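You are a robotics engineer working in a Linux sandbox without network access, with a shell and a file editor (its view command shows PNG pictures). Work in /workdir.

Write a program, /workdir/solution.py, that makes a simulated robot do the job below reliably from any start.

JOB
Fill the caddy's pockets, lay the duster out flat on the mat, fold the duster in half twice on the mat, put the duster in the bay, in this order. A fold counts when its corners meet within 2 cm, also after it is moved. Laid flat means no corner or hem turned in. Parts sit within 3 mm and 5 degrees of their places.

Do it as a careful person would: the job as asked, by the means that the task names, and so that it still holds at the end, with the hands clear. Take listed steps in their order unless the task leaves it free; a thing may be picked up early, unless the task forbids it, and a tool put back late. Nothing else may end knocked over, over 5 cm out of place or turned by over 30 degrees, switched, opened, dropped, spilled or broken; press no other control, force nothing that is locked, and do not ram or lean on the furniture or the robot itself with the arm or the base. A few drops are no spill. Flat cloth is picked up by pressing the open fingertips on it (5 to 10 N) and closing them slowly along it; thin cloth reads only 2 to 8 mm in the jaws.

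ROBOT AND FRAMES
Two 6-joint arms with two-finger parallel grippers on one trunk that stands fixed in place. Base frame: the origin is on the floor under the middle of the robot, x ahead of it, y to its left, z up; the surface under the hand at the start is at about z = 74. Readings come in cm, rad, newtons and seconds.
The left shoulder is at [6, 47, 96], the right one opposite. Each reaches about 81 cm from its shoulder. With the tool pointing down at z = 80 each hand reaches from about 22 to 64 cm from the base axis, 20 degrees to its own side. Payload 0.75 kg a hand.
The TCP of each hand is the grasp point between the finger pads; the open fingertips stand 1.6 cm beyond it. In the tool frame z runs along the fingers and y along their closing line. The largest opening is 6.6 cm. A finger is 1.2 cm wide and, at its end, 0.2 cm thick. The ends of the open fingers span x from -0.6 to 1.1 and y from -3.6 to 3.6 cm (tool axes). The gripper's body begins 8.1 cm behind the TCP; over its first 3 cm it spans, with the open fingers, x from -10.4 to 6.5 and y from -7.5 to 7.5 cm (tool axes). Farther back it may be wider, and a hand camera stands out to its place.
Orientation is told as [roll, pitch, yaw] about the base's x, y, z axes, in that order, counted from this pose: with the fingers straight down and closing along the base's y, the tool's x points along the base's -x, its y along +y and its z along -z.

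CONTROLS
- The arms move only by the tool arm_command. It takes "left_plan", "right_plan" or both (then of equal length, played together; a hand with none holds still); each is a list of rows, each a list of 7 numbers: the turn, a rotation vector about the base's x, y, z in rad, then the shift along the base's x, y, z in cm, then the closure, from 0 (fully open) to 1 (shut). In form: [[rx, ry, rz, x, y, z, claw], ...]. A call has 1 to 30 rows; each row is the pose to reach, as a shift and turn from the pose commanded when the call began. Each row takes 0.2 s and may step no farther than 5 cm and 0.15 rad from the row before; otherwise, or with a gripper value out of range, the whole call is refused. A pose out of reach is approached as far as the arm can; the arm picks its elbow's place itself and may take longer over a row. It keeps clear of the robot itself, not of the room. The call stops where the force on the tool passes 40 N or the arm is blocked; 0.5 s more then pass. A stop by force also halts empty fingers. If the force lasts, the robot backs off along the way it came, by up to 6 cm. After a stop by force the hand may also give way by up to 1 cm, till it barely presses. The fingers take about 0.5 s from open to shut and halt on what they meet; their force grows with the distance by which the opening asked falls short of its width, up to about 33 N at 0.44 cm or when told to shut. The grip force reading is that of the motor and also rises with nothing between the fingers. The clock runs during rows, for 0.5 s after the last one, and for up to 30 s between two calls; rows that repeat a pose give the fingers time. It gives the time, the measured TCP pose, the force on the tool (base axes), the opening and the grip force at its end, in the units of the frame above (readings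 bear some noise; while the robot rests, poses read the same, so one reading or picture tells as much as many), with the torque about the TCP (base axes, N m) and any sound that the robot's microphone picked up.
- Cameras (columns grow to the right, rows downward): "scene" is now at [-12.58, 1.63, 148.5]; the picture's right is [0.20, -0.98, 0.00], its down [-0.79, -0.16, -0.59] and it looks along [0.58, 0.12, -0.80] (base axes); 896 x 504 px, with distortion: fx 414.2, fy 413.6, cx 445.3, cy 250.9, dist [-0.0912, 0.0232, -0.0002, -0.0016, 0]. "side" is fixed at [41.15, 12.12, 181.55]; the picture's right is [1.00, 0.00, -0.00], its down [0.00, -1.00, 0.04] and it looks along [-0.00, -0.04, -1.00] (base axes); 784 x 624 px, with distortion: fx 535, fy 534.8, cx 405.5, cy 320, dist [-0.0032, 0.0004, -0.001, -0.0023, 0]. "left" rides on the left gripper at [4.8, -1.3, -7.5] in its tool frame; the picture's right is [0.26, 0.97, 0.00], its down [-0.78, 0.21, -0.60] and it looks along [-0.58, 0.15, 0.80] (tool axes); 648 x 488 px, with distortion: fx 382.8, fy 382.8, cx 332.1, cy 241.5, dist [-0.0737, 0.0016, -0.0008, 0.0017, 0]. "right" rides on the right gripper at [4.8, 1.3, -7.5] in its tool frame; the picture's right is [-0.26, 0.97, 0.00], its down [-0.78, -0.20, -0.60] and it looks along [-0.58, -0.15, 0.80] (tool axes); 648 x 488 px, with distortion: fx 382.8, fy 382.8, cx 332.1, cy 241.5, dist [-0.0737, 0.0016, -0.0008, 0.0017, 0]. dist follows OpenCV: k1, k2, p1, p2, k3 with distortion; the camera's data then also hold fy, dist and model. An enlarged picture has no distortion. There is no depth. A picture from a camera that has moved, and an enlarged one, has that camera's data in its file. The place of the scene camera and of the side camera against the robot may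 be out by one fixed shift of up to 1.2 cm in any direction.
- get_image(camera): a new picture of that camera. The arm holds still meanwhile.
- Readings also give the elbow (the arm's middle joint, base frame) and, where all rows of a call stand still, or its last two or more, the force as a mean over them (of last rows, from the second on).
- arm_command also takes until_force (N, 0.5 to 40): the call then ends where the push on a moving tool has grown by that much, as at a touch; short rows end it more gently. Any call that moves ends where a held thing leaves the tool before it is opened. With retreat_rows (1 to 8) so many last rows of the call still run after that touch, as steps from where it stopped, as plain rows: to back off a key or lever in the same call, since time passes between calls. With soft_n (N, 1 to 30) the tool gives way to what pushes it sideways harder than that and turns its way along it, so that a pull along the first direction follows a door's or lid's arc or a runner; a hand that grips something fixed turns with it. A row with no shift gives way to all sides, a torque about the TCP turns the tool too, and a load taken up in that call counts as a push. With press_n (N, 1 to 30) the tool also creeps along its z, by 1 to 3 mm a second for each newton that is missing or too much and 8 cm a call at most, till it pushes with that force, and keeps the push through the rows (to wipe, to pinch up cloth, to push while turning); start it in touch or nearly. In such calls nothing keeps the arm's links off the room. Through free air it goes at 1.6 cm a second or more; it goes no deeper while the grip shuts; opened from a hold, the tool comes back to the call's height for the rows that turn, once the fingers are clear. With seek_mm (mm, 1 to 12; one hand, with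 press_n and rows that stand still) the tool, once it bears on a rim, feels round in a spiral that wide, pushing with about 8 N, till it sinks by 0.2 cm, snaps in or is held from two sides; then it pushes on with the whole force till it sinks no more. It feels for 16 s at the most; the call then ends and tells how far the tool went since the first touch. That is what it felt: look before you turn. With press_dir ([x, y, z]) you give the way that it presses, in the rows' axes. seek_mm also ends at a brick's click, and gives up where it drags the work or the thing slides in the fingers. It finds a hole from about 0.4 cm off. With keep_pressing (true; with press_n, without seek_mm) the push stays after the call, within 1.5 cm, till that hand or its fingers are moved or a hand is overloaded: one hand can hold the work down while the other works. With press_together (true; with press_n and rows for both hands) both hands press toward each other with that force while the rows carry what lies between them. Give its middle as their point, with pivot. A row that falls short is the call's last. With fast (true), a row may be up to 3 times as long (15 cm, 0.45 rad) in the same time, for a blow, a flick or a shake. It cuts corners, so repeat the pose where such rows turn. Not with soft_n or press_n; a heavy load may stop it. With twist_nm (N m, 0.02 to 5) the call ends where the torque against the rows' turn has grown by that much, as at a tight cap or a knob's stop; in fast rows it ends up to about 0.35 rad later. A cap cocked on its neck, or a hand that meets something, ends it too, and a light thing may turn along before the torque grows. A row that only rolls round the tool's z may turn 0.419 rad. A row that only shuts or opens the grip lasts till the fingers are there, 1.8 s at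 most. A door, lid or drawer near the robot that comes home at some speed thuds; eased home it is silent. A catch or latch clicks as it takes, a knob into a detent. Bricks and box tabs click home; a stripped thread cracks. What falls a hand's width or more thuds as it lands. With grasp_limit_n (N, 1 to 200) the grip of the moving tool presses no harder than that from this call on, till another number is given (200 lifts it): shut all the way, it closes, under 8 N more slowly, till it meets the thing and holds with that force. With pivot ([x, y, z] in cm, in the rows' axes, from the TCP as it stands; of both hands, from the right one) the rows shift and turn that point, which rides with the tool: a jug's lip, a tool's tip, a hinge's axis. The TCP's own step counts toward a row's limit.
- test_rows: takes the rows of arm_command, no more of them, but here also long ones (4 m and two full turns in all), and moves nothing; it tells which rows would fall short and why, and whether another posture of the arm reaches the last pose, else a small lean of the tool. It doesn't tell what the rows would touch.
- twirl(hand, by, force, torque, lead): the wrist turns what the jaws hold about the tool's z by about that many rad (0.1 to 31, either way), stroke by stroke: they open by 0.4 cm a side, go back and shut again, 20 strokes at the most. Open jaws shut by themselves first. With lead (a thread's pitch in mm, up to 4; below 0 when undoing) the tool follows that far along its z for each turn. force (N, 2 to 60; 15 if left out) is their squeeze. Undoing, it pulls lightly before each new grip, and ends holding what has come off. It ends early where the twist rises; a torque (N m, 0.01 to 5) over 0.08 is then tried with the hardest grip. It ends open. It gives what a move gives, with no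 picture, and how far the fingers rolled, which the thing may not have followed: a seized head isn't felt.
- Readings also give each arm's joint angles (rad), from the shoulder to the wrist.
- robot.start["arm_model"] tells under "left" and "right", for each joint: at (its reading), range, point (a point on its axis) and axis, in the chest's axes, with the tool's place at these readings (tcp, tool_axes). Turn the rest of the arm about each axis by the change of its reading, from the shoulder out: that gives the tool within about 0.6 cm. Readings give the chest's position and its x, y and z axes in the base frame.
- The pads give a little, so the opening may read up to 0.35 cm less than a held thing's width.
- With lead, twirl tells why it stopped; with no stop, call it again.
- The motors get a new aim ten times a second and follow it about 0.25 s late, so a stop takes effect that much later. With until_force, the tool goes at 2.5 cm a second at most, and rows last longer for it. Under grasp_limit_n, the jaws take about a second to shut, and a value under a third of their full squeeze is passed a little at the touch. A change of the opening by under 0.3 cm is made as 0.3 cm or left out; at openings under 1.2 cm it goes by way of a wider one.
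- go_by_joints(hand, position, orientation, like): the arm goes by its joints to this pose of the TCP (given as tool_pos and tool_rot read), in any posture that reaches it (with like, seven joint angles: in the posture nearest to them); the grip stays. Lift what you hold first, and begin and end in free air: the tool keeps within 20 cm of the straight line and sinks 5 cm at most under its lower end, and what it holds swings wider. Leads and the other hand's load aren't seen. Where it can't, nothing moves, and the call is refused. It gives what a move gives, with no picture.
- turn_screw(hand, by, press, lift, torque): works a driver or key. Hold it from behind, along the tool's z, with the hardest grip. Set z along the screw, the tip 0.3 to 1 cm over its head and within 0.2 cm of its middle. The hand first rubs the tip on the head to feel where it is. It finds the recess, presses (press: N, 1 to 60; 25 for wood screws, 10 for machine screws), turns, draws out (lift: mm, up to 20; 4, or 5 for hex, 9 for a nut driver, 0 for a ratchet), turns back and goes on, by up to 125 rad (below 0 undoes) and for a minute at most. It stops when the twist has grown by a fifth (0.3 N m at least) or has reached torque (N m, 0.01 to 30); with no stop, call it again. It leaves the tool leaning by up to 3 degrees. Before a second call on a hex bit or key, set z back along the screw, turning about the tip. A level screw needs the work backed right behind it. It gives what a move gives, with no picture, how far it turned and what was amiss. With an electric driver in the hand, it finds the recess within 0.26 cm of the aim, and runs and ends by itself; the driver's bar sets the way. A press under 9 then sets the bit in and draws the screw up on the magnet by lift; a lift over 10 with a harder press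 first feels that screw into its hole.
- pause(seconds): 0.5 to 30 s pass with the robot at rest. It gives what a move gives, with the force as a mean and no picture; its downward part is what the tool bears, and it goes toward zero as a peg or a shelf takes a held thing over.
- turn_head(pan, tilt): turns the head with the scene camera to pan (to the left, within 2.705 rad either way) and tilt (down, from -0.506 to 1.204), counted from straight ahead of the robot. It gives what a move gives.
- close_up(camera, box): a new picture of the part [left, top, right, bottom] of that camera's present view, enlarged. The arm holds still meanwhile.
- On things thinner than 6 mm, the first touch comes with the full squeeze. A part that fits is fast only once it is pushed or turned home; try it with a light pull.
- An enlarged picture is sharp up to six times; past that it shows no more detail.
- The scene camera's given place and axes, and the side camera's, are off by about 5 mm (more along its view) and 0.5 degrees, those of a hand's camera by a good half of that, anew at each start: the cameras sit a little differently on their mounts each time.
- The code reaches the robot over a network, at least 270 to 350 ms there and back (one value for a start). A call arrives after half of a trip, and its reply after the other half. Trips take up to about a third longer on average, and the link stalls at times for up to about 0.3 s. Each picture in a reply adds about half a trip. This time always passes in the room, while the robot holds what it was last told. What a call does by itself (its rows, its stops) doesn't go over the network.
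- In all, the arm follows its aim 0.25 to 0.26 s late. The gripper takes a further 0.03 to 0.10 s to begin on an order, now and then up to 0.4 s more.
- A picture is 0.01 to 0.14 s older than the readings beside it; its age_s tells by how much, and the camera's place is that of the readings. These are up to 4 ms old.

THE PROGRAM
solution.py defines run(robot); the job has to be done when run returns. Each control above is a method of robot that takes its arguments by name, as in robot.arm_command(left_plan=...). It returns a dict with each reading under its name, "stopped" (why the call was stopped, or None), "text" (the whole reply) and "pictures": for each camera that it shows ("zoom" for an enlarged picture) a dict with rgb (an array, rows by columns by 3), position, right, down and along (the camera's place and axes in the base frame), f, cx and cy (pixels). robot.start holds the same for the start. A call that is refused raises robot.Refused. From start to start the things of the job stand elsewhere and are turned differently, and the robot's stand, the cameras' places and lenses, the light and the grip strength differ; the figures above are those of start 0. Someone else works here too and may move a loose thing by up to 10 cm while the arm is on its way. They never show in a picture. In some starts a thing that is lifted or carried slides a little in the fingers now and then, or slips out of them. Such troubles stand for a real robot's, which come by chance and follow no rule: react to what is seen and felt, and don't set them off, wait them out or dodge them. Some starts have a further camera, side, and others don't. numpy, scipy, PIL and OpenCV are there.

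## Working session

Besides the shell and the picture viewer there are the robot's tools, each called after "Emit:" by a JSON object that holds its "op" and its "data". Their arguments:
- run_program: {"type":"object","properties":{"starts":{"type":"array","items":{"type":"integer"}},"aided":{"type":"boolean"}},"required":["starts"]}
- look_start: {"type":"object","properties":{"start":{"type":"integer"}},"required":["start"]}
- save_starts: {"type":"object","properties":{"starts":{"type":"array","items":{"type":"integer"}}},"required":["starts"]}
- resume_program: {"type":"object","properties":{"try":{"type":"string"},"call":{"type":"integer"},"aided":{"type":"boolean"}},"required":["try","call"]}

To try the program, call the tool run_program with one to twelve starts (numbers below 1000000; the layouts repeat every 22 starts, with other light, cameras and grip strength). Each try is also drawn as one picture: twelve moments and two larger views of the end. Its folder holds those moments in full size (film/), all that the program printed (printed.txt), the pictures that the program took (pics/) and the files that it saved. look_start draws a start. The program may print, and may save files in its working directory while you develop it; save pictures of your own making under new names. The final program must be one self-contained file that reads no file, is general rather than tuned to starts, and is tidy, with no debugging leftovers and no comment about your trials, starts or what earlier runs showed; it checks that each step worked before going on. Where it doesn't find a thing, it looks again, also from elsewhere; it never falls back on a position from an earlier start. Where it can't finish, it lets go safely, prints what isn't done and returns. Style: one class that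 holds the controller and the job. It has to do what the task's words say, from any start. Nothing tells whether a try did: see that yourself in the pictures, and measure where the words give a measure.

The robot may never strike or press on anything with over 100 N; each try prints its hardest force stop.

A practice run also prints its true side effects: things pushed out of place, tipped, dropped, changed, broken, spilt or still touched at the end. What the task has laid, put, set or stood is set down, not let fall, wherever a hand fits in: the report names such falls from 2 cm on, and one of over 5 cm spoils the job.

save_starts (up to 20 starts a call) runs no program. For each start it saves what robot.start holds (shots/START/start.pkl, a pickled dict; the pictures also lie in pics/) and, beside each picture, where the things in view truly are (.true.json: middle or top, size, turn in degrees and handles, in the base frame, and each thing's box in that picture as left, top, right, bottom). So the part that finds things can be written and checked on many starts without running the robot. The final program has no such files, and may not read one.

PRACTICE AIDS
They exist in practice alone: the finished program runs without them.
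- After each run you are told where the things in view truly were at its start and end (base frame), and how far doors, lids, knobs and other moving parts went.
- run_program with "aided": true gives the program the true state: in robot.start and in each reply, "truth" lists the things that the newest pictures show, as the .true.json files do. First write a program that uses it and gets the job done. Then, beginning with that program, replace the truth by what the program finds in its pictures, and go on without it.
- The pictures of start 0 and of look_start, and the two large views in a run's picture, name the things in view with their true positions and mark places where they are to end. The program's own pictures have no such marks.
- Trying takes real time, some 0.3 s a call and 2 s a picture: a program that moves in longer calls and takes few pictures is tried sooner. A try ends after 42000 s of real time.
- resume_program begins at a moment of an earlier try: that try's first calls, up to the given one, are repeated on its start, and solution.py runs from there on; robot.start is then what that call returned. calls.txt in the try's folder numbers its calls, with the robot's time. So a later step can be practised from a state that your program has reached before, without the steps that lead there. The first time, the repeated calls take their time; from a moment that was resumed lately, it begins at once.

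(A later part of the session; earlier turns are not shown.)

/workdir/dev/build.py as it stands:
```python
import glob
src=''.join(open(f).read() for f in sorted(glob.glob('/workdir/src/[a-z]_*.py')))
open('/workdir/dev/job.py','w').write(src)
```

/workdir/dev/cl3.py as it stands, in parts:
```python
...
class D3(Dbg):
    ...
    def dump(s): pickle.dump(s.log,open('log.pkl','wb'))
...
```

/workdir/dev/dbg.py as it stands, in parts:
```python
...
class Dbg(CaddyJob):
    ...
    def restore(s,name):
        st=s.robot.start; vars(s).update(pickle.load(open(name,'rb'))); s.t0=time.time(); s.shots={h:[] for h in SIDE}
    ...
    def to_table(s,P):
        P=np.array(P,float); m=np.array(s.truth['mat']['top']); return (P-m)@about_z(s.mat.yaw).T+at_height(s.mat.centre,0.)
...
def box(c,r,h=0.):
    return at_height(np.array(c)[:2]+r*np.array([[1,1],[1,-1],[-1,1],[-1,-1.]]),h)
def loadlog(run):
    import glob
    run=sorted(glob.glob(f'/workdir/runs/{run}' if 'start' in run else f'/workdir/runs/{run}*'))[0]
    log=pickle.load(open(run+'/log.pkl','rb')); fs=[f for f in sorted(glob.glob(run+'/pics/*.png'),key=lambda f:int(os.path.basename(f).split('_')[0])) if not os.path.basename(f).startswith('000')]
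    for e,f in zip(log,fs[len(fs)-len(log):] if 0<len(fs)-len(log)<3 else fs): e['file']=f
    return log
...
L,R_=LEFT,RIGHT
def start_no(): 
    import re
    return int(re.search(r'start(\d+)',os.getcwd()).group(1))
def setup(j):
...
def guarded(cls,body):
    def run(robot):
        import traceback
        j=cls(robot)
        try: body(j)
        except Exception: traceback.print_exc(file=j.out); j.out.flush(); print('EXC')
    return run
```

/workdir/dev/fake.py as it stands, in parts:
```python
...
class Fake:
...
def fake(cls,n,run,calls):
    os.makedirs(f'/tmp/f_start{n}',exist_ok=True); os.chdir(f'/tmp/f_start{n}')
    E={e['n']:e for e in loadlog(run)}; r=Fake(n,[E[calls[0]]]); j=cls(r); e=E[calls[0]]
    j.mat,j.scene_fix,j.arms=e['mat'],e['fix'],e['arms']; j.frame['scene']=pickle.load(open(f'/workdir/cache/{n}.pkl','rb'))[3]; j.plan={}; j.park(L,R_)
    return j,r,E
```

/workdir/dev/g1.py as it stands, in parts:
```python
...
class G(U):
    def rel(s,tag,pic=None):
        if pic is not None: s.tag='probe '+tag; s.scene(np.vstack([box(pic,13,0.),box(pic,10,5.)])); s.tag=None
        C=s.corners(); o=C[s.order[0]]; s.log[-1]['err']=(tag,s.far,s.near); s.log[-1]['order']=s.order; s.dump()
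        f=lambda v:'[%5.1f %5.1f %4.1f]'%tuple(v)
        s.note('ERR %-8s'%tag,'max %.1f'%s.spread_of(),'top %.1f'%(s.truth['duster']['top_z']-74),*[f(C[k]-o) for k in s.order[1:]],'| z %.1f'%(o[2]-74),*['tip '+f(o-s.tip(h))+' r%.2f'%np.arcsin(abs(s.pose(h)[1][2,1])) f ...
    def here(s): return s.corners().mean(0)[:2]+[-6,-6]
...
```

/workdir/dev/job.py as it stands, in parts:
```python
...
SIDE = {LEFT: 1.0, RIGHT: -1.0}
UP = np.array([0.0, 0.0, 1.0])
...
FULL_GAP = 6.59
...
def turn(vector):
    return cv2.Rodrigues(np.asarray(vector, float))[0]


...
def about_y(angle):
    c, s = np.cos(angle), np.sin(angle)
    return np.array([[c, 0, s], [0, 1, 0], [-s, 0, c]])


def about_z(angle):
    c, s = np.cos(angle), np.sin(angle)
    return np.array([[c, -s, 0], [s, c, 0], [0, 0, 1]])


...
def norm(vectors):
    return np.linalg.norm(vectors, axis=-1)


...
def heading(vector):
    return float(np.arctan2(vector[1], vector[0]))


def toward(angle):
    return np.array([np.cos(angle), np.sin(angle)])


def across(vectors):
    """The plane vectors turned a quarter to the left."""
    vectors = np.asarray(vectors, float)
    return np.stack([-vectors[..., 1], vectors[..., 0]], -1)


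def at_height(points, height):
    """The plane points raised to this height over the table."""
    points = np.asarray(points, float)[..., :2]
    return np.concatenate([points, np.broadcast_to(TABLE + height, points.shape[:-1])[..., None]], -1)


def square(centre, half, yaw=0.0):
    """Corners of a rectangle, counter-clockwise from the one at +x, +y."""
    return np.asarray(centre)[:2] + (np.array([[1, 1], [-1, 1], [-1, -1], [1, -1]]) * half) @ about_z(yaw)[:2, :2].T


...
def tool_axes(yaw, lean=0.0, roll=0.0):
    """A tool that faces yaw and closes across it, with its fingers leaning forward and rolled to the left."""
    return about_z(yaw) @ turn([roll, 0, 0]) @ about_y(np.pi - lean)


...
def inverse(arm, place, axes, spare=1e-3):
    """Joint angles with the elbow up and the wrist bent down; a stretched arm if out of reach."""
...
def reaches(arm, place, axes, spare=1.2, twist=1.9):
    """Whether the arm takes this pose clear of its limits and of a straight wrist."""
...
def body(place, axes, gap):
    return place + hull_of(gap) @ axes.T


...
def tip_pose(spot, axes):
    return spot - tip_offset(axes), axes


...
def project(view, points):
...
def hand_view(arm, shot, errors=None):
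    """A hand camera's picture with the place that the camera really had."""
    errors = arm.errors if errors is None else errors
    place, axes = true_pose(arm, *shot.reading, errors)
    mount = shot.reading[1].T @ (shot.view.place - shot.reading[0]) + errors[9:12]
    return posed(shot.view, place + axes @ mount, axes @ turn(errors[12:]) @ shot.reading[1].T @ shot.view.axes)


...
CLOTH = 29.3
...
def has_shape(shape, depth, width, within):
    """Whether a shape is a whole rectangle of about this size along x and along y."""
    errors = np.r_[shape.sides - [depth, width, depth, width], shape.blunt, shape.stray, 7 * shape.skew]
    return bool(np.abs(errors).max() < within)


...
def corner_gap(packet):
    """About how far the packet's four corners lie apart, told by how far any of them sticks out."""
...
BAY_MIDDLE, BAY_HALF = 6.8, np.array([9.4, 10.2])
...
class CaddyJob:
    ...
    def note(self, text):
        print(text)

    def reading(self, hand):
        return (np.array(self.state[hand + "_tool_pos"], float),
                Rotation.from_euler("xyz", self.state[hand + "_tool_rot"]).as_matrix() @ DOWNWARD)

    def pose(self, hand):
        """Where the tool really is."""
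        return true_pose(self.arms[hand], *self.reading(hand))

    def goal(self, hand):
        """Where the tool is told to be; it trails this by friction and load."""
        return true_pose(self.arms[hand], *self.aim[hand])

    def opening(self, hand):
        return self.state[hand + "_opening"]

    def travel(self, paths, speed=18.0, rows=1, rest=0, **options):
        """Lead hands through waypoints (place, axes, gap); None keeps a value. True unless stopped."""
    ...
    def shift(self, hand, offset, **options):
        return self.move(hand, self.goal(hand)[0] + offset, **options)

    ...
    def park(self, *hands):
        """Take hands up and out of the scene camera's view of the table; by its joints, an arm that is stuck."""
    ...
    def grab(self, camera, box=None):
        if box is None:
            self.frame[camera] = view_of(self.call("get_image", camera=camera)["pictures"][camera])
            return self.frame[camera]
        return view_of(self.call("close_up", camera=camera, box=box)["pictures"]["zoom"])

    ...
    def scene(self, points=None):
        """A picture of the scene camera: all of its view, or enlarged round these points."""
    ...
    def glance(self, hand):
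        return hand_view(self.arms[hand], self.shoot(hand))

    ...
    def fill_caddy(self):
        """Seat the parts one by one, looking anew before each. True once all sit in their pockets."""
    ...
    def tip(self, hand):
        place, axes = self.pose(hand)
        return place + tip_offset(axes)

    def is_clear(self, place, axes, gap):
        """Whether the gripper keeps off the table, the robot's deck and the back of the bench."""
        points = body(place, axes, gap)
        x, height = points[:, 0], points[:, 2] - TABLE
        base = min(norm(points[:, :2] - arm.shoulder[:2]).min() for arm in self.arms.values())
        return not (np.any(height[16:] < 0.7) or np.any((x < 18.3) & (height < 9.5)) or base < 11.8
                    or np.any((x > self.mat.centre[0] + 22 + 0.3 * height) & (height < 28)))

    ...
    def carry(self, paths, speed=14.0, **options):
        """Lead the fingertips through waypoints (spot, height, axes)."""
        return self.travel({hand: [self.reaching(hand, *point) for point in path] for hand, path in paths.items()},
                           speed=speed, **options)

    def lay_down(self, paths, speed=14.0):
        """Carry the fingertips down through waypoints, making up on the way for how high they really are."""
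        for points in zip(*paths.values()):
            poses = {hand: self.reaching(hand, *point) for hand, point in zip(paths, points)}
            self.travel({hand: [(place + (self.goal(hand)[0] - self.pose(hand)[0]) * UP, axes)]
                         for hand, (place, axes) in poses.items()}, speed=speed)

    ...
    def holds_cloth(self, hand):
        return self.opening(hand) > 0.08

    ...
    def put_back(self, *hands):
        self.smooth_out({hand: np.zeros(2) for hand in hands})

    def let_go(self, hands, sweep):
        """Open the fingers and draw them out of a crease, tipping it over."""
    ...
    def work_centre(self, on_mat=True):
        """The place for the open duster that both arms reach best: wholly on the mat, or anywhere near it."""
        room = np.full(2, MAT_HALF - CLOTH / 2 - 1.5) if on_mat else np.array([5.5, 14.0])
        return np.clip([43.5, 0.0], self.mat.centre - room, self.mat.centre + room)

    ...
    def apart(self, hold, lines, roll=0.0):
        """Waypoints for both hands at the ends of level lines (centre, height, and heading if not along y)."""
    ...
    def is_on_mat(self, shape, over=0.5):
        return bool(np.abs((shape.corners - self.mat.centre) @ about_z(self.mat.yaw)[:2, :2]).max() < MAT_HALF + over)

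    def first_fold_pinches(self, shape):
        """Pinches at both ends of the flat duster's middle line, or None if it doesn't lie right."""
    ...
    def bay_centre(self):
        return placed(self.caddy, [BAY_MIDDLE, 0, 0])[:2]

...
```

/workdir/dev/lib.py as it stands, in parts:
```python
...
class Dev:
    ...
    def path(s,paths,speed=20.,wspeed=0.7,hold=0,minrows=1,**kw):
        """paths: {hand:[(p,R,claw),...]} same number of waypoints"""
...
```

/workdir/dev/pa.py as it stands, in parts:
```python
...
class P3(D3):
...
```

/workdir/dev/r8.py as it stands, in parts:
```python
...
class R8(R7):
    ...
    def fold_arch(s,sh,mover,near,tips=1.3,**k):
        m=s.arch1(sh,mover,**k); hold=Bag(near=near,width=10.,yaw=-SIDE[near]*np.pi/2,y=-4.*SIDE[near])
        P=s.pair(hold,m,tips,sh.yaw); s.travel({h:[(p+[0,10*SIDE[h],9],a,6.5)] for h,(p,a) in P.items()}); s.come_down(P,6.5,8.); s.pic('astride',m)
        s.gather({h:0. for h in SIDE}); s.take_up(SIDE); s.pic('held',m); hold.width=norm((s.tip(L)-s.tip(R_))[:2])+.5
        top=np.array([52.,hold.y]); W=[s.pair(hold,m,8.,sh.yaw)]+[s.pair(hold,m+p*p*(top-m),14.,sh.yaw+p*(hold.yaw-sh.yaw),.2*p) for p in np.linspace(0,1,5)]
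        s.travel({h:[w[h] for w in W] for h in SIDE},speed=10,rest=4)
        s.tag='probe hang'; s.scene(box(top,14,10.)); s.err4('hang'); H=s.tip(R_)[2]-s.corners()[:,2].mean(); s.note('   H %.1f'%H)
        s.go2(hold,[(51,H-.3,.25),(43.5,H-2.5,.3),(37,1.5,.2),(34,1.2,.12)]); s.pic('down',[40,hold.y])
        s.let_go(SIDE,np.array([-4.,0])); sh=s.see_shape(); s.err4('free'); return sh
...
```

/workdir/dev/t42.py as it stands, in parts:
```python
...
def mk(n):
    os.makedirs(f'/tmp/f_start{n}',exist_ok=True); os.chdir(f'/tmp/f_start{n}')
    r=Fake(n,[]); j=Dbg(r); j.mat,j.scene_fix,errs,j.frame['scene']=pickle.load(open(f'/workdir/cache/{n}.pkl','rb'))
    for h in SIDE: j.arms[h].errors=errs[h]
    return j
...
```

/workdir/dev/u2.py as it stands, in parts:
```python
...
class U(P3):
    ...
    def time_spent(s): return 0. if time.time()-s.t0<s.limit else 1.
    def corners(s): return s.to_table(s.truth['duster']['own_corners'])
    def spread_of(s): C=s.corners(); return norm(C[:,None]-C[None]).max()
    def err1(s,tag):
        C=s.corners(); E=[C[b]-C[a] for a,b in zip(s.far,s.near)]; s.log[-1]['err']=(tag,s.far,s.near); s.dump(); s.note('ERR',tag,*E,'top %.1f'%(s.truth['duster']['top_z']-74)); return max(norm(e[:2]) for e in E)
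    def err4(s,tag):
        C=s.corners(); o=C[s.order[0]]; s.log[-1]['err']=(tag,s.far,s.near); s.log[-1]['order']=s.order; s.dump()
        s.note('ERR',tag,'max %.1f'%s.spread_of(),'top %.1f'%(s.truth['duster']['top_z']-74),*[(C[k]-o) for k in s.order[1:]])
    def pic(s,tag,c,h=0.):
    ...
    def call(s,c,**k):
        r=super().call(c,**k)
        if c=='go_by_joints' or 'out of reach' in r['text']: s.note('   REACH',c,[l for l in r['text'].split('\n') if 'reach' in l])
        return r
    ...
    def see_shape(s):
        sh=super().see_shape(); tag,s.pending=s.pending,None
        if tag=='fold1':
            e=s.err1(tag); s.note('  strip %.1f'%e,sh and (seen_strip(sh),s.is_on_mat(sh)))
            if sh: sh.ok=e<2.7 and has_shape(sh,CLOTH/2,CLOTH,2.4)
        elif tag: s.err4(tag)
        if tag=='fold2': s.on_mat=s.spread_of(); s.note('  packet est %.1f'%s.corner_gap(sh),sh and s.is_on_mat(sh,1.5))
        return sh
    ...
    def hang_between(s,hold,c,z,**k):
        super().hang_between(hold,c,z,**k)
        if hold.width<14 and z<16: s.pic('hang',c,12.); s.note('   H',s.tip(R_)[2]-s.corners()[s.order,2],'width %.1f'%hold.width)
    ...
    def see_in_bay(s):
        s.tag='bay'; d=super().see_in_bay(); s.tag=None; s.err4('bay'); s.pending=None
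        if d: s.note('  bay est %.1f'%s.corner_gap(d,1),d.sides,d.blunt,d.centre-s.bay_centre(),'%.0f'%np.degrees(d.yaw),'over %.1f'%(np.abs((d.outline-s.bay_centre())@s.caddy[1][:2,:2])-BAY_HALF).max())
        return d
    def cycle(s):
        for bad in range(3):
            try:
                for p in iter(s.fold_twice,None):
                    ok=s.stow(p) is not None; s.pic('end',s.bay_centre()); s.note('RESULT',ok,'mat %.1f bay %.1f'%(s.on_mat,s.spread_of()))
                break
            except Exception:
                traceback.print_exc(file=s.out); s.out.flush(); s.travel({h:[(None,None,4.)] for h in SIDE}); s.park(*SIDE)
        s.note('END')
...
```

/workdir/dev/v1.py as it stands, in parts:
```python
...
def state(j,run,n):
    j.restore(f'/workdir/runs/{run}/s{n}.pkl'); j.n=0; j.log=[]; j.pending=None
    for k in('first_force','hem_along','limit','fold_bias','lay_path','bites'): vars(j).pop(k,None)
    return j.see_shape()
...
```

```bash
cd /workdir; cat > dev/t43.py <<'E'
import sys; sys.path.insert(0,'/workdir/dev')
from t42 import *
for n in (0,1,7,6,14,9,10):
    j=mk(n); y=j.work_centre()[1]; hold=Bag(facing=True,width=25.5); print('start',n,j.mat.centre,'end',max(j.mat.centre[0]-14,34.))
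    for h in SIDE:
        row=[]
        for x in range(34,62,2):
            ok=[]
            for t in np.arange(0,1.31,.05):
                c,z,ax=j.apart(hold,[(np.array([x,y]),4.5 if x<44 else 11)],t)[h][0]; pose=tip_pose(at_height(c,z),ax)
                if reaches(j.arms[h],*pose) and j.is_clear(*pose,0.): ok.append(t)
            row.append('%d:%s'%(x,'%.2f-%.2f'%(min(ok),max(ok)) if ok else '-'))
        print('  ',h[0],*row)
    end=np.maximum(j.mat.centre-[9.5,12],[38,-18]); corner=end+[7.3,12.5]; row=[]
    for h in SIDE:
      for az in range(30,271,15):
        a=np.radians(az); pose=tip_pose(at_height(corner+15*toward(a),2.5),tool_axes(a+np.pi,.7))
        if reaches(j.arms[h],*pose) and j.is_clear(*pose,6.59): row.append(h[0]+str(az))
    print('   low views',corner,row)
E
python3 dev/t43.py
```

```text
start 0 [50.9  18.12] end 36.89966946754813
   l 34:0.00-0.20 36:0.00-0.25 38:0.00-0.25 40:0.00-0.25 42:0.00-0.30 44:0.00-0.45 46:0.00-0.45 48:0.00-0.50 50:0.00-0.50 52:0.00-0.55 54:0.00-0.55 56:0.00-0.55 58:0.00-0.60 60:0.00-0.60
   r 34:0.00-1.00 36:0.00-1.10 38:0.00-1.10 40:0.00-1.15 42:0.00-1.15 44:0.00-1.30 46:0.10-1.30 48:0.20-1.25 50:0.30-1.25 52:0.40-1.25 54:0.50-1.25 56:0.55-1.30 58:0.70-1.30 60:0.80-1.30
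   low views [48.7  18.62] ['l60', 'l75', 'l90', 'l105', 'l120', 'l180', 'l195', 'l210', 'l225', 'r210', 'r225', 'r255', 'r270']
start 1 [49.1 13.6] end 35.09877336786892
   l 34:0.00-0.20 36:0.00-0.20 38:0.00-0.25 40:0.00-0.25 42:0.00-0.30 44:0.00-0.45 46:0.00-0.45 48:0.00-0.50 50:0.00-0.50 52:0.00-0.50 54:0.00-0.55 56:0.00-0.55 58:0.00-0.60 60:0.00-0.60
   r 34:0.00-1.00 36:0.00-1.10 38:0.00-1.10 40:0.00-1.10 42:0.00-1.05 44:0.00-1.15 46:0.00-1.15 48:0.10-1.15 50:0.20-1.15 52:0.25-1.15 54:0.35-1.15 56:0.45-1.20 58:0.55-1.20 60:0.65-1.20
   low views [46.9 14.1] ['l60', 'l75', 'l90', 'l105', 'l120', 'l165', 'l180', 'l195', 'l210', 'l225', 'r195', 'r210', 'r225', 'r255', 'r270']
start 7 [50.77  7.99] end 36.770852340052336
   l 34:0.00-0.20 36:0.00-0.25 38:0.00-0.25 40:0.00-0.30 42:0.00-0.30 44:0.00-0.75 46:0.00-0.50 48:0.00-0.55 50:0.00-0.55 52:0.00-0.55 54:0.00-0.60 56:0.00-0.60 58:0.00-0.65 60:0.00-0.65
   r 34:0.00-1.00 36:0.00-1.00 38:0.00-0.95 40:0.00-0.90 42:0.00-0.90 44:0.00-1.05 46:0.00-1.05 48:0.00-1.00 50:0.00-1.00 52:0.00-1.05 54:0.05-1.05 56:0.15-1.05 58:0.25-1.05 60:0.35-1.05
   low views [48.57  8.49] ['l60', 'l75', 'l90', 'l105', 'l165', 'l180', 'l195', 'l210', 'r180', 'r195', 'r210', 'r255', 'r270']
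start 6 [45.07  8.57] end 34.0
   l 34:0.00-0.20 36:0.00-0.25 38:0.00-0.25 40:0.00-0.25 42:0.00-0.30 44:0.00-0.45 46:0.00-0.50 48:0.00-0.50 50:0.00-0.50 52:0.00-0.55 54:0.00-0.55 56:0.00-0.60 58:0.00-0.60 60:0.00-0.65
   r 34:0.00-1.00 36:0.00-1.00 38:0.00-0.95 40:0.00-0.90 42:0.00-0.90 44:0.00-1.00 46:0.00-1.00 48:0.00-1.00 50:0.00-1.00 52:0.00-1.00 54:0.05-1.00 56:0.15-1.05 58:0.25-1.05 60:0.35-1.05
   low views [45.3   9.07] ['l60', 'l75', 'l90', 'l105', 'l165', 'l180', 'l195', 'l210', 'r180', 'r195', 'r210', 'r255', 'r270']
start 14 [41.34  3.73] end 34.0
   l 34:0.00-0.65 36:0.00-0.60 38:0.00-0.60 40:0.00-0.30 42:0.00-0.35 44:0.00-0.80 46:0.00-0.80 48:0.00-0.80 50:0.00-0.80 52:0.00-0.85 54:0.00-0.85 56:0.00-0.65 58:0.00-0.65 60:0.05-0.70
   r 34:0.00-0.85 36:0.00-0.80 38:0.00-0.75 40:0.00-0.75 42:0.00-0.75 44:0.00-0.90 46:0.00-0.90 48:0.00-0.90 50:0.00-0.90 52:0.00-0.90 54:0.00-0.90 56:0.00-0.95 58:0.05-0.95 60:0.15-0.95
   low views [45.3   4.23] ['l60', 'l75', 'l90', 'l105', 'l165', 'l180', 'l195', 'l210', 'r180', 'r195', 'r210', 'r255', 'r270']
start 9 [39.68 -6.  ] end 34.0
   l 34:0.00-0.85 36:0.00-0.80 38:0.00-0.80 40:0.00-0.80 42:0.00-0.75 44:0.00-0.95 46:0.00-0.95 48:0.00-0.95 50:0.00-0.95 52:0.00-0.95 54:0.00-0.95 56:0.05-0.95 58:0.15-1.00 60:0.25-1.00
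   r 34:0.00-0.55 36:0.00-0.30 38:0.00-0.30 40:0.00-0.35 42:0.00-0.35 44:0.00-0.75 46:0.00-0.75 48:0.00-0.80 50:0.00-0.60 52:0.00-0.65 54:0.00-0.65 56:0.00-0.65 58:0.00-0.70 60:0.10-0.70
   low views [45.3 -5.5] ['l75', 'l90', 'l105', 'l150', 'l165', 'l180', 'r150', 'r165', 'r180', 'r195', 'r255', 'r270']
start 10 [ 43.66 -11.29] end 34.0
   l 34:0.00-1.00 36:0.00-1.00 38:0.00-1.00 40:0.00-0.95 42:0.00-0.95 44:0.00-1.05 46:0.00-1.05 48:0.00-1.05 50:0.00-1.05 52:0.10-1.05 54:0.20-1.05 56:0.30-1.10 58:0.35-1.10 60:0.45-1.10
   r 34:0.00-0.30 36:0.00-0.30 38:0.00-0.35 40:0.00-0.35 42:0.00-0.35 44:0.00-0.55 46:0.00-0.55 48:0.00-0.55 50:0.00-0.60 52:0.00-0.60 54:0.00-0.65 56:0.00-0.65 58:0.00-0.70 60:0.10-0.70
   low views [45.3 -5.5] ['l75', 'l90', 'l105', 'l150', 'l165', 'l180', 'r150', 'r165', 'r180', 'r195', 'r255', 'r270']
```

```bash
cd /workdir; cat > dev/t44.py <<'E'
import sys; sys.path.insert(0,'/workdir/dev')
from t42 import *
j=mk(1); print(j.arms[L].limits.T); y=j.work_centre()[1]; hold=Bag(facing=True,width=25.5)
for lean in(.3,.55):
  for x,z in((35,1),(35,3.2),(36.5,4.5),(43,9),(50,11),(58,12.5)):
    for t in(0,.3,.6,.9,1.2):
        ax=about_y(-t)@tool_axes(-np.pi/2,lean); pose=tip_pose(at_height([x,y+12.7],z),ax); q=inverse(j.arms[L],*pose)
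        print(lean,x,z,t,q,j.is_clear(*pose,0.),'low %.1f'%(body(*pose,0.)[16:,2].min()-74))
E
python3 dev/t44.py
```

```text
[[-3.05 -1.82  0.03 -3.05 -1.83 -3.05]
 [ 3.05  1.22  3.11  3.05  2.2   3.05]]
0.3 35 1 0 [ 0.54  0.41  2.15  0.57  0.49 -1.52] True low 2.4
0.3 35 1 0.3 [ 0.65  0.35  2.35  1.18  0.07 -2.13] True low 2.0
0.3 35 1 0.6 [ 0.79  0.4   2.49 -2.7   0.43  1.81] True low 1.5
0.3 35 1 0.9 [ 0.95  0.57  2.56 -2.57  0.93  1.79] False low 0.6
0.3 35 1 1.2 [ 1.06  0.83  2.53 -2.44  1.38  1.83] False low -2.9
0.3 35 3.2 0 [ 0.54  0.35  2.15  0.51  0.54 -1.45] True low 4.6
0.3 35 3.2 0.3 [ 0.65  0.28  2.35  0.55  0.12 -1.5 ] True low 4.2
0.3 35 3.2 0.6 [ 0.79  0.31  2.5  -2.6   0.35  1.7 ] True low 3.7
0.3 35 3.2 0.9 [ 0.95  0.47  2.58 -2.53  0.86  1.74] True low 2.8
0.3 35 3.2 1.2 [ 1.06  0.73  2.57 -2.43  1.33  1.79] False low -0.7
0.3 36.5 4.5 0 [ 0.52  0.34  2.09  0.47  0.61 -1.42] True low 5.9
0.3 36.5 4.5 0.3 [ 0.62  0.26  2.3   0.42  0.19 -1.39] True low 5.5
0.3 36.5 4.5 0.6 [ 0.75  0.27  2.46 -2.56  0.28  1.62] True low 5.0
0.3 36.5 4.5 0.9 [ 0.89  0.41  2.56 -2.55  0.79  1.69] True low 4.1
0.3 36.5 4.5 1.2 [ 1.    0.66  2.57 -2.48  1.29  1.74] False low 0.6
0.3 43 9 0 [ 0.44  0.38  1.82  0.37  0.84 -1.36] True low 10.4
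0.3 43 9 0.3 [ 0.52  0.26  2.06  0.28  0.43 -1.34] True low 10.0
0.3 43 9 0.6 [ 0.61  0.22  2.26 -1.58  0.07  0.51] True low 9.5
0.3 43 9 0.9 [ 0.7   0.29  2.41 -2.6   0.53  1.52] True low 8.6
0.3 43 9 1.2 [ 0.78  0.47  2.48 -2.64  1.05  1.59] True low 5.1
0.3 50 11 0 [ 0.38  0.53  1.49  0.33  1.03 -1.35] True low 12.4
0.3 50 11 0.3 [ 0.43  0.38  1.78  0.27  0.61 -1.37] True low 12.0
0.3 50 11 0.6 [ 0.5   0.31  2.02  0.01  0.16 -1.18] True low 11.5
0.3 50 11 0.9 [ 0.56  0.33  2.2  -2.68  0.34  1.47] True low 10.6
0.3 50 11 1.2 [ 0.61  0.46  2.29 -2.77  0.85  1.54] True low 7.1
0.3 58 12.5 0 [ 0.33  0.78  0.97  0.3   1.3  -1.31] True low 13.9
0.3 58 12.5 0.3 [ 0.37  0.58  1.39  0.24  0.81 -1.39] True low 13.5
0.3 58 12.5 0.6 [ 0.41  0.46  1.69  0.17  0.34 -1.39] True low 13.0
0.3 58 12.5 0.9 [ 0.46  0.44  1.9  -2.71  0.15  1.42] True low 12.1
0.3 58 12.5 1.2 [ 0.49  0.52  2.03 -2.88  0.64  1.53] True low 8.6
0.55 35 1 0 [ 0.41  0.44  2.24  1.18  0.55 -2.22] True low 2.2
0.55 35 1 0.3 [0.49 0.39 2.42 2.06 0.4  3.12] True low 1.8
0.55 35 1 0.6 [0.6  0.45 2.56 2.88 0.67 2.27] True low 1.3
0.55 35 1 0.9 [ 0.72  0.64  2.63 -3.09  1.14  1.97] False low -0.3
0.55 35 1 1.2 [ 0.83  0.9   2.59 -2.9   1.6   1.86] False low -3.3
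0.55 35 3.2 0 [ 0.41  0.36  2.24  1.08  0.58 -2.1 ] True low 4.4
0.55 35 3.2 0.3 [ 0.49  0.31  2.43  1.88  0.37 -2.97] True low 4.0
0.55 35 3.2 0.6 [0.6  0.35 2.58 2.85 0.59 2.31] True low 3.5
0.55 35 3.2 0.9 [ 0.72  0.53  2.66 -3.08  1.06  1.97] True low 1.9
0.55 35 3.2 1.2 [ 0.83  0.79  2.64 -2.9   1.54  1.84] False low -1.1
0.55 36.5 4.5 0 [ 0.39  0.35  2.19  0.99  0.62 -2.01] True low 5.7
0.55 36.5 4.5 0.3 [ 0.47  0.28  2.38  1.66  0.36 -2.76] True low 5.3
0.55 36.5 4.5 0.6 [0.56 0.31 2.54 2.75 0.51 2.38] True low 4.8
0.55 36.5 4.5 0.9 [ 0.67  0.46  2.63 -3.13  0.97  1.96] True low 3.2
0.55 36.5 4.5 1.2 [ 0.77  0.72  2.63 -2.96  1.46  1.81] False low 0.2
0.55 43 9 0 [ 0.33  0.38  1.92  0.75  0.81 -1.77] True low 10.2
0.55 43 9 0.3 [ 0.38  0.27  2.14  1.04  0.47 -2.17] True low 9.8
0.55 43 9 0.6 [0.44 0.24 2.33 2.14 0.32 2.92] True low 9.3
0.55 43 9 0.9 [0.51 0.31 2.47 2.93 0.65 2.05] True low 7.7
0.55 43 9 1.2 [0.57 0.49 2.53 3.13 1.13 1.77] True low 4.7
0.55 50 11 0 [ 0.28  0.51  1.59  0.65  0.98 -1.65] True low 12.2
0.55 50 11 0.3 [ 0.32  0.39  1.85  0.82  0.61 -1.96] True low 11.8
0.55 50 11 0.6 [ 0.36  0.32  2.07  1.52  0.33 -2.78] True low 11.3
0.55 50 11 0.9 [0.41 0.35 2.23 2.66 0.49 2.26] True low 9.7
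0.55 50 11 1.2 [0.44 0.47 2.32 2.97 0.91 1.83] True low 6.7
0.55 58 12.5 0 [ 0.24  0.75  1.11  0.58  1.2  -1.53] True low 13.7
0.55 58 12.5 0.3 [ 0.26  0.57  1.46  0.67  0.79 -1.8 ] True low 13.3
0.55 58 12.5 0.6 [ 0.29  0.48  1.73  1.06  0.43 -2.33] True low 12.8
0.55 58 12.5 0.9 [0.32 0.46 1.93 2.24 0.37 2.65] True low 11.2
0.55 58 12.5 1.2 [0.35 0.54 2.04 2.8  0.71 1.96] True low 8.2
```

```bash
cd /workdir; cp dev/u2.py dev/u2_old.py; cat > dev/u3.py <<'E'
from pa import *
import traceback
seen_strip=job.is_strip; job.is_strip=lambda sh: sh.ok
V1={'O':((19,15.5,0),(14,11.5,0),(8,9.5,0),(1.5,4.5,0),(0,3.2,0),(0,1.,0)),
    'A':((25,15.5,0),(22,12.5,0),(14,11,0),(8.5,9,0),(1.5,4.5,0),(0,3.2,0),(0,1.,0)),
    'B':((25,15.5,.5),(22,12.5,.7),(14,11,.85),(8.5,9,.85),(3,5.5,.85),(1.5,3.5,.7),(1,1.,.3))}
HI=((24,16,.6),(21,12,.8),(12,9,1.1),(3.2,5.5,1.25),(1.5,3.2,1.1),(.6,1.3,.85))
V2={'F0':(((22,16,0),(19,12.5,.18),(7,8.5,.42),(1.5,3.4,.6),(0,1.2,.6)),0.),'F1':(HI,0.),'F+':(HI,.3),'F-':(HI,-.3)}
class U(P3):
    limit=3800; plan={}; far=None; pending=None; on_mat=0
    def time_spent(s): return 0. if time.time()-s.t0<s.limit else 1.
    def rng(s): return np.random.default_rng(s.n+start_no())
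    def corners(s): return s.to_table(s.truth['duster']['own_corners'])
    def spread_of(s): C=s.corners(); return norm(C[:,None]-C[None]).max()
    def look(s,tag,c,r=13): s.tag='probe '+tag; s.scene(np.vstack([box(c,r,0.),box(c,r-3,5.)])); s.tag=None
    def err1(s,tag):
        C=s.corners(); E=[C[b]-C[a] for a,b in zip(s.far,s.near)]; s.log[-1]['err']=(tag,s.far,s.near); s.dump(); f=lambda v:'[%5.1f %5.1f %4.1f]'%tuple(v)
        s.note('ER1 %-8s'%tag,*map(f,E),'top %.1f'%(s.truth['duster']['top_z']-74),*['%s t%.2f'%(f(C[k]-s.tip(h)),s.pose(h)[1][0,2]) for h,k in zip(SIDE,s.far) if s.tip(h)[2]<92]); return max(norm(e[:2]) for e in E)
    def rel(s,tag,pic=None):
        if pic is not None: s.look(tag,pic)
        C=s.corners(); o=C[s.order[0]]; s.log[-1]['err']=(tag,s.far,s.near); s.log[-1]['order']=s.order; s.dump()
        f=lambda v:'[%5.1f %5.1f %4.1f]'%tuple(v)
        s.note('ER4 %-8s'%tag,'max %.1f'%s.spread_of(),'top %.1f'%(s.truth['duster']['top_z']-74),*[f(C[k]-o) for k in s.order[1:]],'| z %.1f'%(o[2]-74),*['tip '+f(o-s.tip(h))+' r%.2f o%.2f'%(np.arcsin(s.pose(h)[1][1,2]),s.opening(h)) for h in (R_,) if s.tip(h)[2]<92])
        return s.spread_of()
    def call(s,c,**k):
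        r=super().call(c,**k)
        if c=='go_by_joints' or 'out of reach' in r['text']: s.note('   REACH',c,[l for l in r['text'].split('\n') if 'reach' in l])
        return r
    def pinch(s,poses,*a,**k):
        ok=super().pinch(poses,*a,**k)
        if not ok: s.note('MISSED')
        return ok
    def open_further(s,d,passes): k=super().open_further(d,passes); s.note('PASS',k); return k
    def draw_onto_mat(s,sh): ok=super().draw_onto_mat(sh); s.note('PASS','draw' if ok else 'nodraw'); return ok
    def label(s):
        C=s.corners(); o=np.argsort(-C[:,0]); s.far=sorted(o[:2],key=lambda k:-C[k,1]); s.near=sorted(o[2:],key=lambda k:-C[k,1]); s.order=[s.far[1],s.near[1],s.near[0],s.far[0]]
    def tilted(s,hold,end,pts):
        P={h:[] for h in SIDE}
        for (b,z,t),h in product(pts,SIDE):
            opts=[s.apart(hold,[(end+[b,0],z)],u)[h][0] for u in np.arange(t,-.01,-.05)]
            P[h].append(next((p for p in opts if reaches(s.arms[h],*tip_pose(at_height(p[0],p[1]),p[2])) and s.is_clear(*tip_pose(at_height(p[0],p[1]),p[2]),0.)),opts[0]))
        return P
    def lay1(s,hold,end,v,first):
        pts=V1[v]
        if first: s.hang_between(hold,end+[pts[0][0],0],15.5,speed=10)
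        else: s.carry(s.apart(hold,[(end+[3,0],7.),(end+[11,0],16.)]),speed=12)
        s.carry(s.tilted(hold,end,pts[:1]),speed=10,rest=3)
        s.lay_down(s.tilted(hold,end,pts[1:]),10); s.look(v,end+[7,0],17); return s.err1(v+('1' if first else '2'))
    def fold_lengthwise(s,poses):
        s.note('FOLD1'); s.label()
        if not s.pinch(poses): s.put_back(*SIDE); return
        hold,end=Bag(facing=True),np.array([max(s.mat.centre[0]-14,34.),s.work_centre()[1]]); res={}
        for v in s.rng().permutation(list(V1)):
            res[v]=s.lay1(hold,end,v,not res)
        best=min(res,key=res.get)
        if res[v]>res[best]+.3 and all(map(s.holds_cloth,SIDE)): s.lay1(hold,end,best,False)
        s.let_go(SIDE,np.array([-3.5,0])); s.laid=[end+[0,side*hold.width/2] for side in(1,-1)]; s.pending='fold1'
    def low_views(s,p):
        c=p.corners[0]
        for azs in((90,),(60,75),(165,150)):
            for az in azs:
                a=np.radians(az); spot=c if az<120 else p.corners[:2].mean(0)+[-3,0]; pose=tip_pose(at_height(spot+15*toward(a),2.8),tool_axes(a+np.pi,.7))
                if reaches(s.arms[L],*pose) and s.is_clear(*pose,FULL_GAP):
                    s.travel({L:[(pose[0]+10*UP,pose[1],FULL_GAP),pose]},speed=20,rest=3); s.tag='low %d'%az
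                    w=hand_view(s.arms[L],Bag(view=s.frame[L],reading=s.reading(L))) if 0 else s.glance(L)
                    px=project(w,np.vstack([box(spot,4.5,0.),box(spot,4.5,3.)])); size=np.array(w.rgb.shape[1::-1]); lo=np.clip(px.min(0),0,size-40); hi=np.clip(px.max(0),lo+39,size)
                    s.grab(L,[int(v) for v in np.r_[lo,hi]]); s.log[-1]['order']=s.order; s.dump(); s.shift(L,10*UP); break
        s.tag=None; s.park(L)
    def see_shape(s):
        sh=super().see_shape(); tag,s.pending=s.pending,None
        if tag=='fold1':
            e=s.err1(tag); s.note('  strip %.1f'%e,sh and (seen_strip(sh),s.is_on_mat(sh)))
            if sh: sh.ok=e<3.2 and has_shape(sh,CLOTH/2,CLOTH,2.6)
        elif tag=='drawn1': s.err1(tag)
        elif tag: s.rel(tag)
        elif sh: sh.ok=False
        if tag=='fold2':
            s.on_mat=s.spread_of(); s.note('  packet est %.1f'%corner_gap(sh),sh and s.is_on_mat(sh,1.5))
            if sh and s.on_mat<5: s.low_views(sh)
        return sh
    def draw_along(s,*a,**k):
        ok=super().draw_along(*a,**k); s.pending=getattr(s,'after_draw',None); return ok
    def lay_flat(s): s.after_draw=s.pending=None; return super().lay_flat()
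    def fold_strip(s,sh): s.after_draw='drawn1'; return super().fold_strip(sh)
    def stow(s,p): s.after_draw='drawn2'; return super().stow(p)
    def is_neat(s,p): return p is not None and s.spread_of()<4.0
    def grip_across(s,sh):
        s.note('FOLD2',sh.centre,'%.0f'%np.degrees(sh.yaw)); ok=super().grip_across(sh); s.note('  GRIP',ok,s.opening(R_)); s.pending='drawn1'
        if ok: s.look('held',sh.centre,17); s.err1('held')
        return ok
    def back_out(s,h,gap=1.6,run=4.5):
        place,axes=s.goal(h); s.travel({h:[(None,None,gap),(),(place-run*axes[:,2],),(place-run*axes[:,2]+5*UP,)]},speed=8); s.park(h)
    def lay2(s,end,v,first):
        pts,lean=V2[v]; P=[(end+[0,b],z,about_z(0.)@turn([r,0,0])@about_y(np.pi-lean),(0,1)) for b,z,r in pts]
        lead=[(s.tip(R_)[:2],11.,s.goal(R_)[1])] if first else [(end+[0,3],7.,tool_axes(0.,0.,.5),(0,1)),(end+[0,11],16.,tool_axes(0.,0.,.4),(0,1))]
        s.carry({R_:lead+P[:1]},speed=10,rest=3)
        if first: s.tag='probe hang'; s.scene(np.vstack([box(s.tip(R_),11,2.),box(s.tip(R_),11,17.)])); s.tag=None; s.rel('hang')
        s.lay_down({R_:P[1:]},10); return s.rel(v+('1' if first else '2'),end+[0,7])
    def fold_across(s):
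        end=np.maximum(s.mat.centre-[9.5,12],[38,-18]); res={}; g=s.rng()
        for v in list(g.permutation(['F0','F1']))+[g.choice(['F+','F-'])]: res[v]=s.lay2(end,v,not res)
        best=min(res,key=res.get)
        if res[v]>res[best]+.3 and s.holds_cloth(R_): s.lay2(end,best,False)
        out=g.random()<.5; s.note('  release','back' if out else 'sweep')
        s.back_out(R_) if out else s.let_go([R_],np.array([0,-3.5]))
        s.laid=[end+[side*CLOTH/4,0] for side in(1,-1)]; s.pending='fold2'
    def scoop(s,p):
        ok=super().scoop(p); s.note('SCOOP',ok); s.rel('scoop',p.centre); s.pending='noscoop'; return ok
    def lay_in_bay(s,packet):
        yaw,start=heading(s.caddy[1][:,0]),s.tip(R_)[:2]; end,back=s.bay_centre()+about_z(yaw)[:2,:2]@[.6,-5.7],across(toward(yaw)); g=s.rng()
        rolls=list(g.permutation([.1,.6])); path=((20,7.),(8,7.),(2.5,4.6),(0,1.7))
        for k,r in enumerate(rolls):
            ax=tool_axes(yaw,0.,r); mid=[end[0],max(start[1]-14,end[1]+25)]
            if k==0:
                s.carry({R_:[(start+[.2*(end[0]-start[0]),-3],4.,tool_axes(packet.yaw,0.,r/2),back),(mid,6.,ax,back)]},speed=10); s.rel('led%.1f'%r,np.array(mid)+[0,6])
            else:
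                s.carry({R_:[(end+4*back,8.,ax,back),(end+11*back,18.,ax,back),(end+36*back,17.,ax,back)]},speed=14,rest=2); s.lay_down({R_:[(end+31*back,11.,ax,back),(end+25*back,7.,ax,back)]},10)
            s.lay_down({R_:[(end+b*back,z,ax,back) for b,z in path]},9); s.rel('B%.1f/%d'%(r,k+1),s.bay_centre())
        s.let_go([R_],-2.*back); s.after_draw=None
    def see_in_bay(s):
        s.tag='bay'; d=super().see_in_bay(); s.tag=None; s.rel('bay'); s.pending=None
        if d: s.note('  bay est %.1f'%corner_gap(d),d.sides,d.blunt,d.centre-s.bay_centre(),'%.0f'%np.degrees(d.yaw),'over %.1f'%(np.abs((d.outline-s.bay_centre())@s.caddy[1][:2,:2])-BAY_HALF).max())
        return d
    def cycle(s):
        for bad in range(3):
            try:
                for p in iter(s.fold_twice,None):
                    ok=s.stow(p) is not None; s.rel('end',s.bay_centre()); s.note('RESULT',ok,'mat %.1f bay %.1f'%(s.on_mat,s.spread_of()))
                break
            except Exception:
                traceback.print_exc(file=s.out); s.out.flush(); s.travel({h:[(None,None,4.)] for h in SIDE}); s.park(*SIDE)
        s.note('END')
job.CORNER_GAP=3.
def main(j):
    setup(j); ok=j.fill_caddy(); j.note('PARTS',ok)
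    if ok: j.cycle()
E
cat > dev/t45.py <<'E'
import sys; sys.path.insert(0,'/workdir/dev')
from fake import *
from u3 import *
Fake.Refused=ValueError
log=loadlog('052_start10'); 
for e in log:
    if e['tag'] in('duster','bay') : print(e['n'],e['tag'],e.get('err'),end='; ')
j,r,E=fake(U,10,'052_start10',[304]); j.truth=E[304]['truth']; j.locate_caddy=lambda:True
rb,out=j.robot,j.out; j.restore('/workdir/runs/052_start10/s304.pkl'); j.robot=rb; j.out=out; j.save=lambda *a:None; j.n=0; j.log=[]; j.pending=None
j.posture={h:j.state[h+'_joint angles'] for h in SIDE}; j.frame[L]=j.frame['scene']
sh=j.see_shape(); flat=Bag(**vars(sh)); flat.corners=square(j.work_centre(),CLOTH/2); flat.yaw=0.; flat.centre=j.work_centre()
j.fold_lengthwise(j.first_fold_pinches(flat)); sh=j.see_shape(); j.fold_strip(sh); p=j.see_shape()
p.corners=square(j.mat.centre+[-9,-5],7.3); p.centre=p.corners.mean(0); j.low_views(p); j.scoop(p); j.lay_in_bay(p); j.see_in_bay()
print(open('log.txt').read())
E
python3 dev/build.py; python3 dev/t45.py 2>&1 | cut -c1-220
```

```text
119 duster None; 133 duster None; 153 duster None; 169 duster None; 188 duster None; 206 duster None; 218 duster None; 243 duster None; 259 duster None; 272 duster None; 289 duster None; 304 duster ('fold1', [np.int64(0)
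[1|p1|t4|r0] FOLD1
[4|p1|t12|r0]   at l e=[-0. -0.  0.] lean=16 F=0.7 r e=[-0. -0. -0.] lean=16 F=-0.6
[6|p1|t16|r0]   up l [43.5   3.51 77.1 ] o=0.4 g=30 r [ 43.5  -21.39  77.1 ] o=0.4 g=30
[15|p2|t30|r0] ER1 A1       [ -1.1   0.0 -0.1] [ -0.9  -0.5  0.1] top 1.9 [ 10.5   1.8 -0.8] t-0.00 [ 11.3  -1.3 -0.9] t0.00
[23|p3|t43|r0] ER1 O2       [ -1.1   0.0 -0.1] [ -0.9  -0.5  0.1] top 1.9 [ 10.5   1.8 -0.8] t-0.00 [ 11.3  -1.3 -0.9] t0.00
[32|p4|t58|r0] ER1 B2       [ -1.1   0.0 -0.1] [ -0.9  -0.5  0.1] top 1.9 [  9.5   1.8 -0.8] t0.28 [ 10.3  -1.3 -0.9] t0.19
[35|p5|t65|r1] LOOK 0.48 at [-5.23  2.36] [14.01 29.87 13.86 29.52] 1 [0.45 0.07 0.09 0.56] 0.55 0.03 true 0.49 top 1.9 [29.1, 1.0, 29.6, 1.1, 29.6, 29.1]
[35|p5|t65|r1] ER1 fold1    [ -1.1   0.0 -0.1] [ -0.9  -0.5  0.1] top 1.9
[35|p5|t65|r1]   strip 1.1 (True, True)
[35|p5|t65|r1] FOLD2 [38.43 -8.94] 1
[38|p5|t72|r1]   at r e=[0. 0. 0.] lean=-1 F=-0.6
[40|p5|t78|r1]   up r [32.69 -9.11 77.1 ] o=0.4 g=30
[44|p5|t85|r1]   at r e=[0. 0. 0.] lean=-1 F=-0.6
[46|p5|t89|r1]   up r [38.45 -8.92 77.25] o=0.4 g=30
[46|p5|t89|r1]   GRIP True 0.4
[47|p6|t89|r1] ER1 held     [ -1.1   0.0 -0.1] [ -0.9  -0.5  0.1] top 1.9 [  6.9 -14.2 -3.1] t-0.02
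[49|p7|t93|r1] ER4 hang     max 29.6 top 1.9 [ -0.9  -0.5  0.1] [ -1.6  29.1  0.0] [ -0.5  29.1  0.1] | z 0.1 tip [  7.4 -27.1 -15.2] r0.30 o0.40
[54|p8|t99|r1] ER4 F01      max 29.6 top 1.9 [ -0.9  -0.5  0.1] [ -1.6  29.1  0.0] [ -0.5  29.1  0.1] | z 0.1 tip [  7.4  -5.1 -1.1] r0.60 o0.40
[61|p9|t112|r1] ER4 F12      max 29.6 top 1.9 [ -0.9  -0.5  0.1] [ -1.6  29.1  0.0] [ -0.5  29.1  0.1] | z 0.1 tip [  7.4  -5.7 -1.2] r0.85 o0.40
[68|p10|t125|r1] ER4 F-2      max 29.6 top 1.9 [ -0.9  -0.5  0.1] [ -1.6  29.1  0.0] [ -0.5  29.1  0.1] | z 0.1 tip [  7.4  -5.7 -1.2] r0.80 o0.40
[68|p10|t125|r1]   release back
[71|p11|t131|r1] LOOK 0.48 at [-5.23  2.36] [14.01 29.87 13.86 29.52] 1 [0.45 0.07 0.09 0.56] 0.55 0.03 true 0.49 top 1.9 [29.1, 1.0, 29.6, 1.1, 29.6, 29.1]
[71|p11|t131|r1] ER4 fold2    max 29.6 top 1.9 [ -0.9  -0.5  0.1] [ -1.6  29.1  0.0] [ -0.5  29.1  0.1] | z 0.1
[71|p11|t131|r1]   packet est inf True
[83|p15|t154|r1]   at r e=[ 0. -0. -0.] lean=-1 F=-0.6
[85|p15|t158|r1]   up r [ 34.62 -20.79  77.2 ] o=0.4 g=30
[85|p15|t158|r1] SCOOP True
[86|p16|t158|r1] ER4 scoop    max 29.6 top 1.9 [ -0.9  -0.5  0.1] [ -1.6  29.1  0.0] [ -0.5  29.1  0.1] | z 0.1 tip [ 10.7  -2.3 -3.1] r0.05 o0.40
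[88|p17|t162|r1] ER4 led0.1   max 29.6 top 1.9 [ -0.9  -0.5  0.1] [ -1.6  29.1  0.0] [ -0.5  29.1  0.1] | z 0.1 tip [ -4.8  11.7 -5.2] r0.10 o0.40
[93|p18|t169|r1] ER4 B0.1/1   max 29.6 top 1.9 [ -0.9  -0.5  0.1] [ -1.6  29.1  0.0] [ -0.5  29.1  0.1] | z 0.1 tip [ -4.8  40.3 -1.6] r0.10 o0.40
[101|p19|t185|r1] ER4 B0.6/2   max 29.6 top 1.9 [ -0.9  -0.5  0.1] [ -1.6  29.1  0.0] [ -0.5  29.1  0.1] | z 0.1 tip [ -4.8  40.3 -1.6] r0.60 o0.40
[106|p20|t194|r1] ER4 bay      max 29.6 top 1.9 [ -0.9  -0.5  0.1] [ -1.6  29.1  0.0] [ -0.5  29.1  0.1] | z 0.1
```

```bash
cd /workdir; sed -i 's/limit=3800/limit=3400/' dev/u3.py; cat > solution.py <<'E'
import sys; sys.path.insert(0,'/workdir/dev')
from u3 import *
run=guarded(U,main)
E
rm -rf dev/src_096; cp -r src dev/src_096
```

```text
(no output)
```

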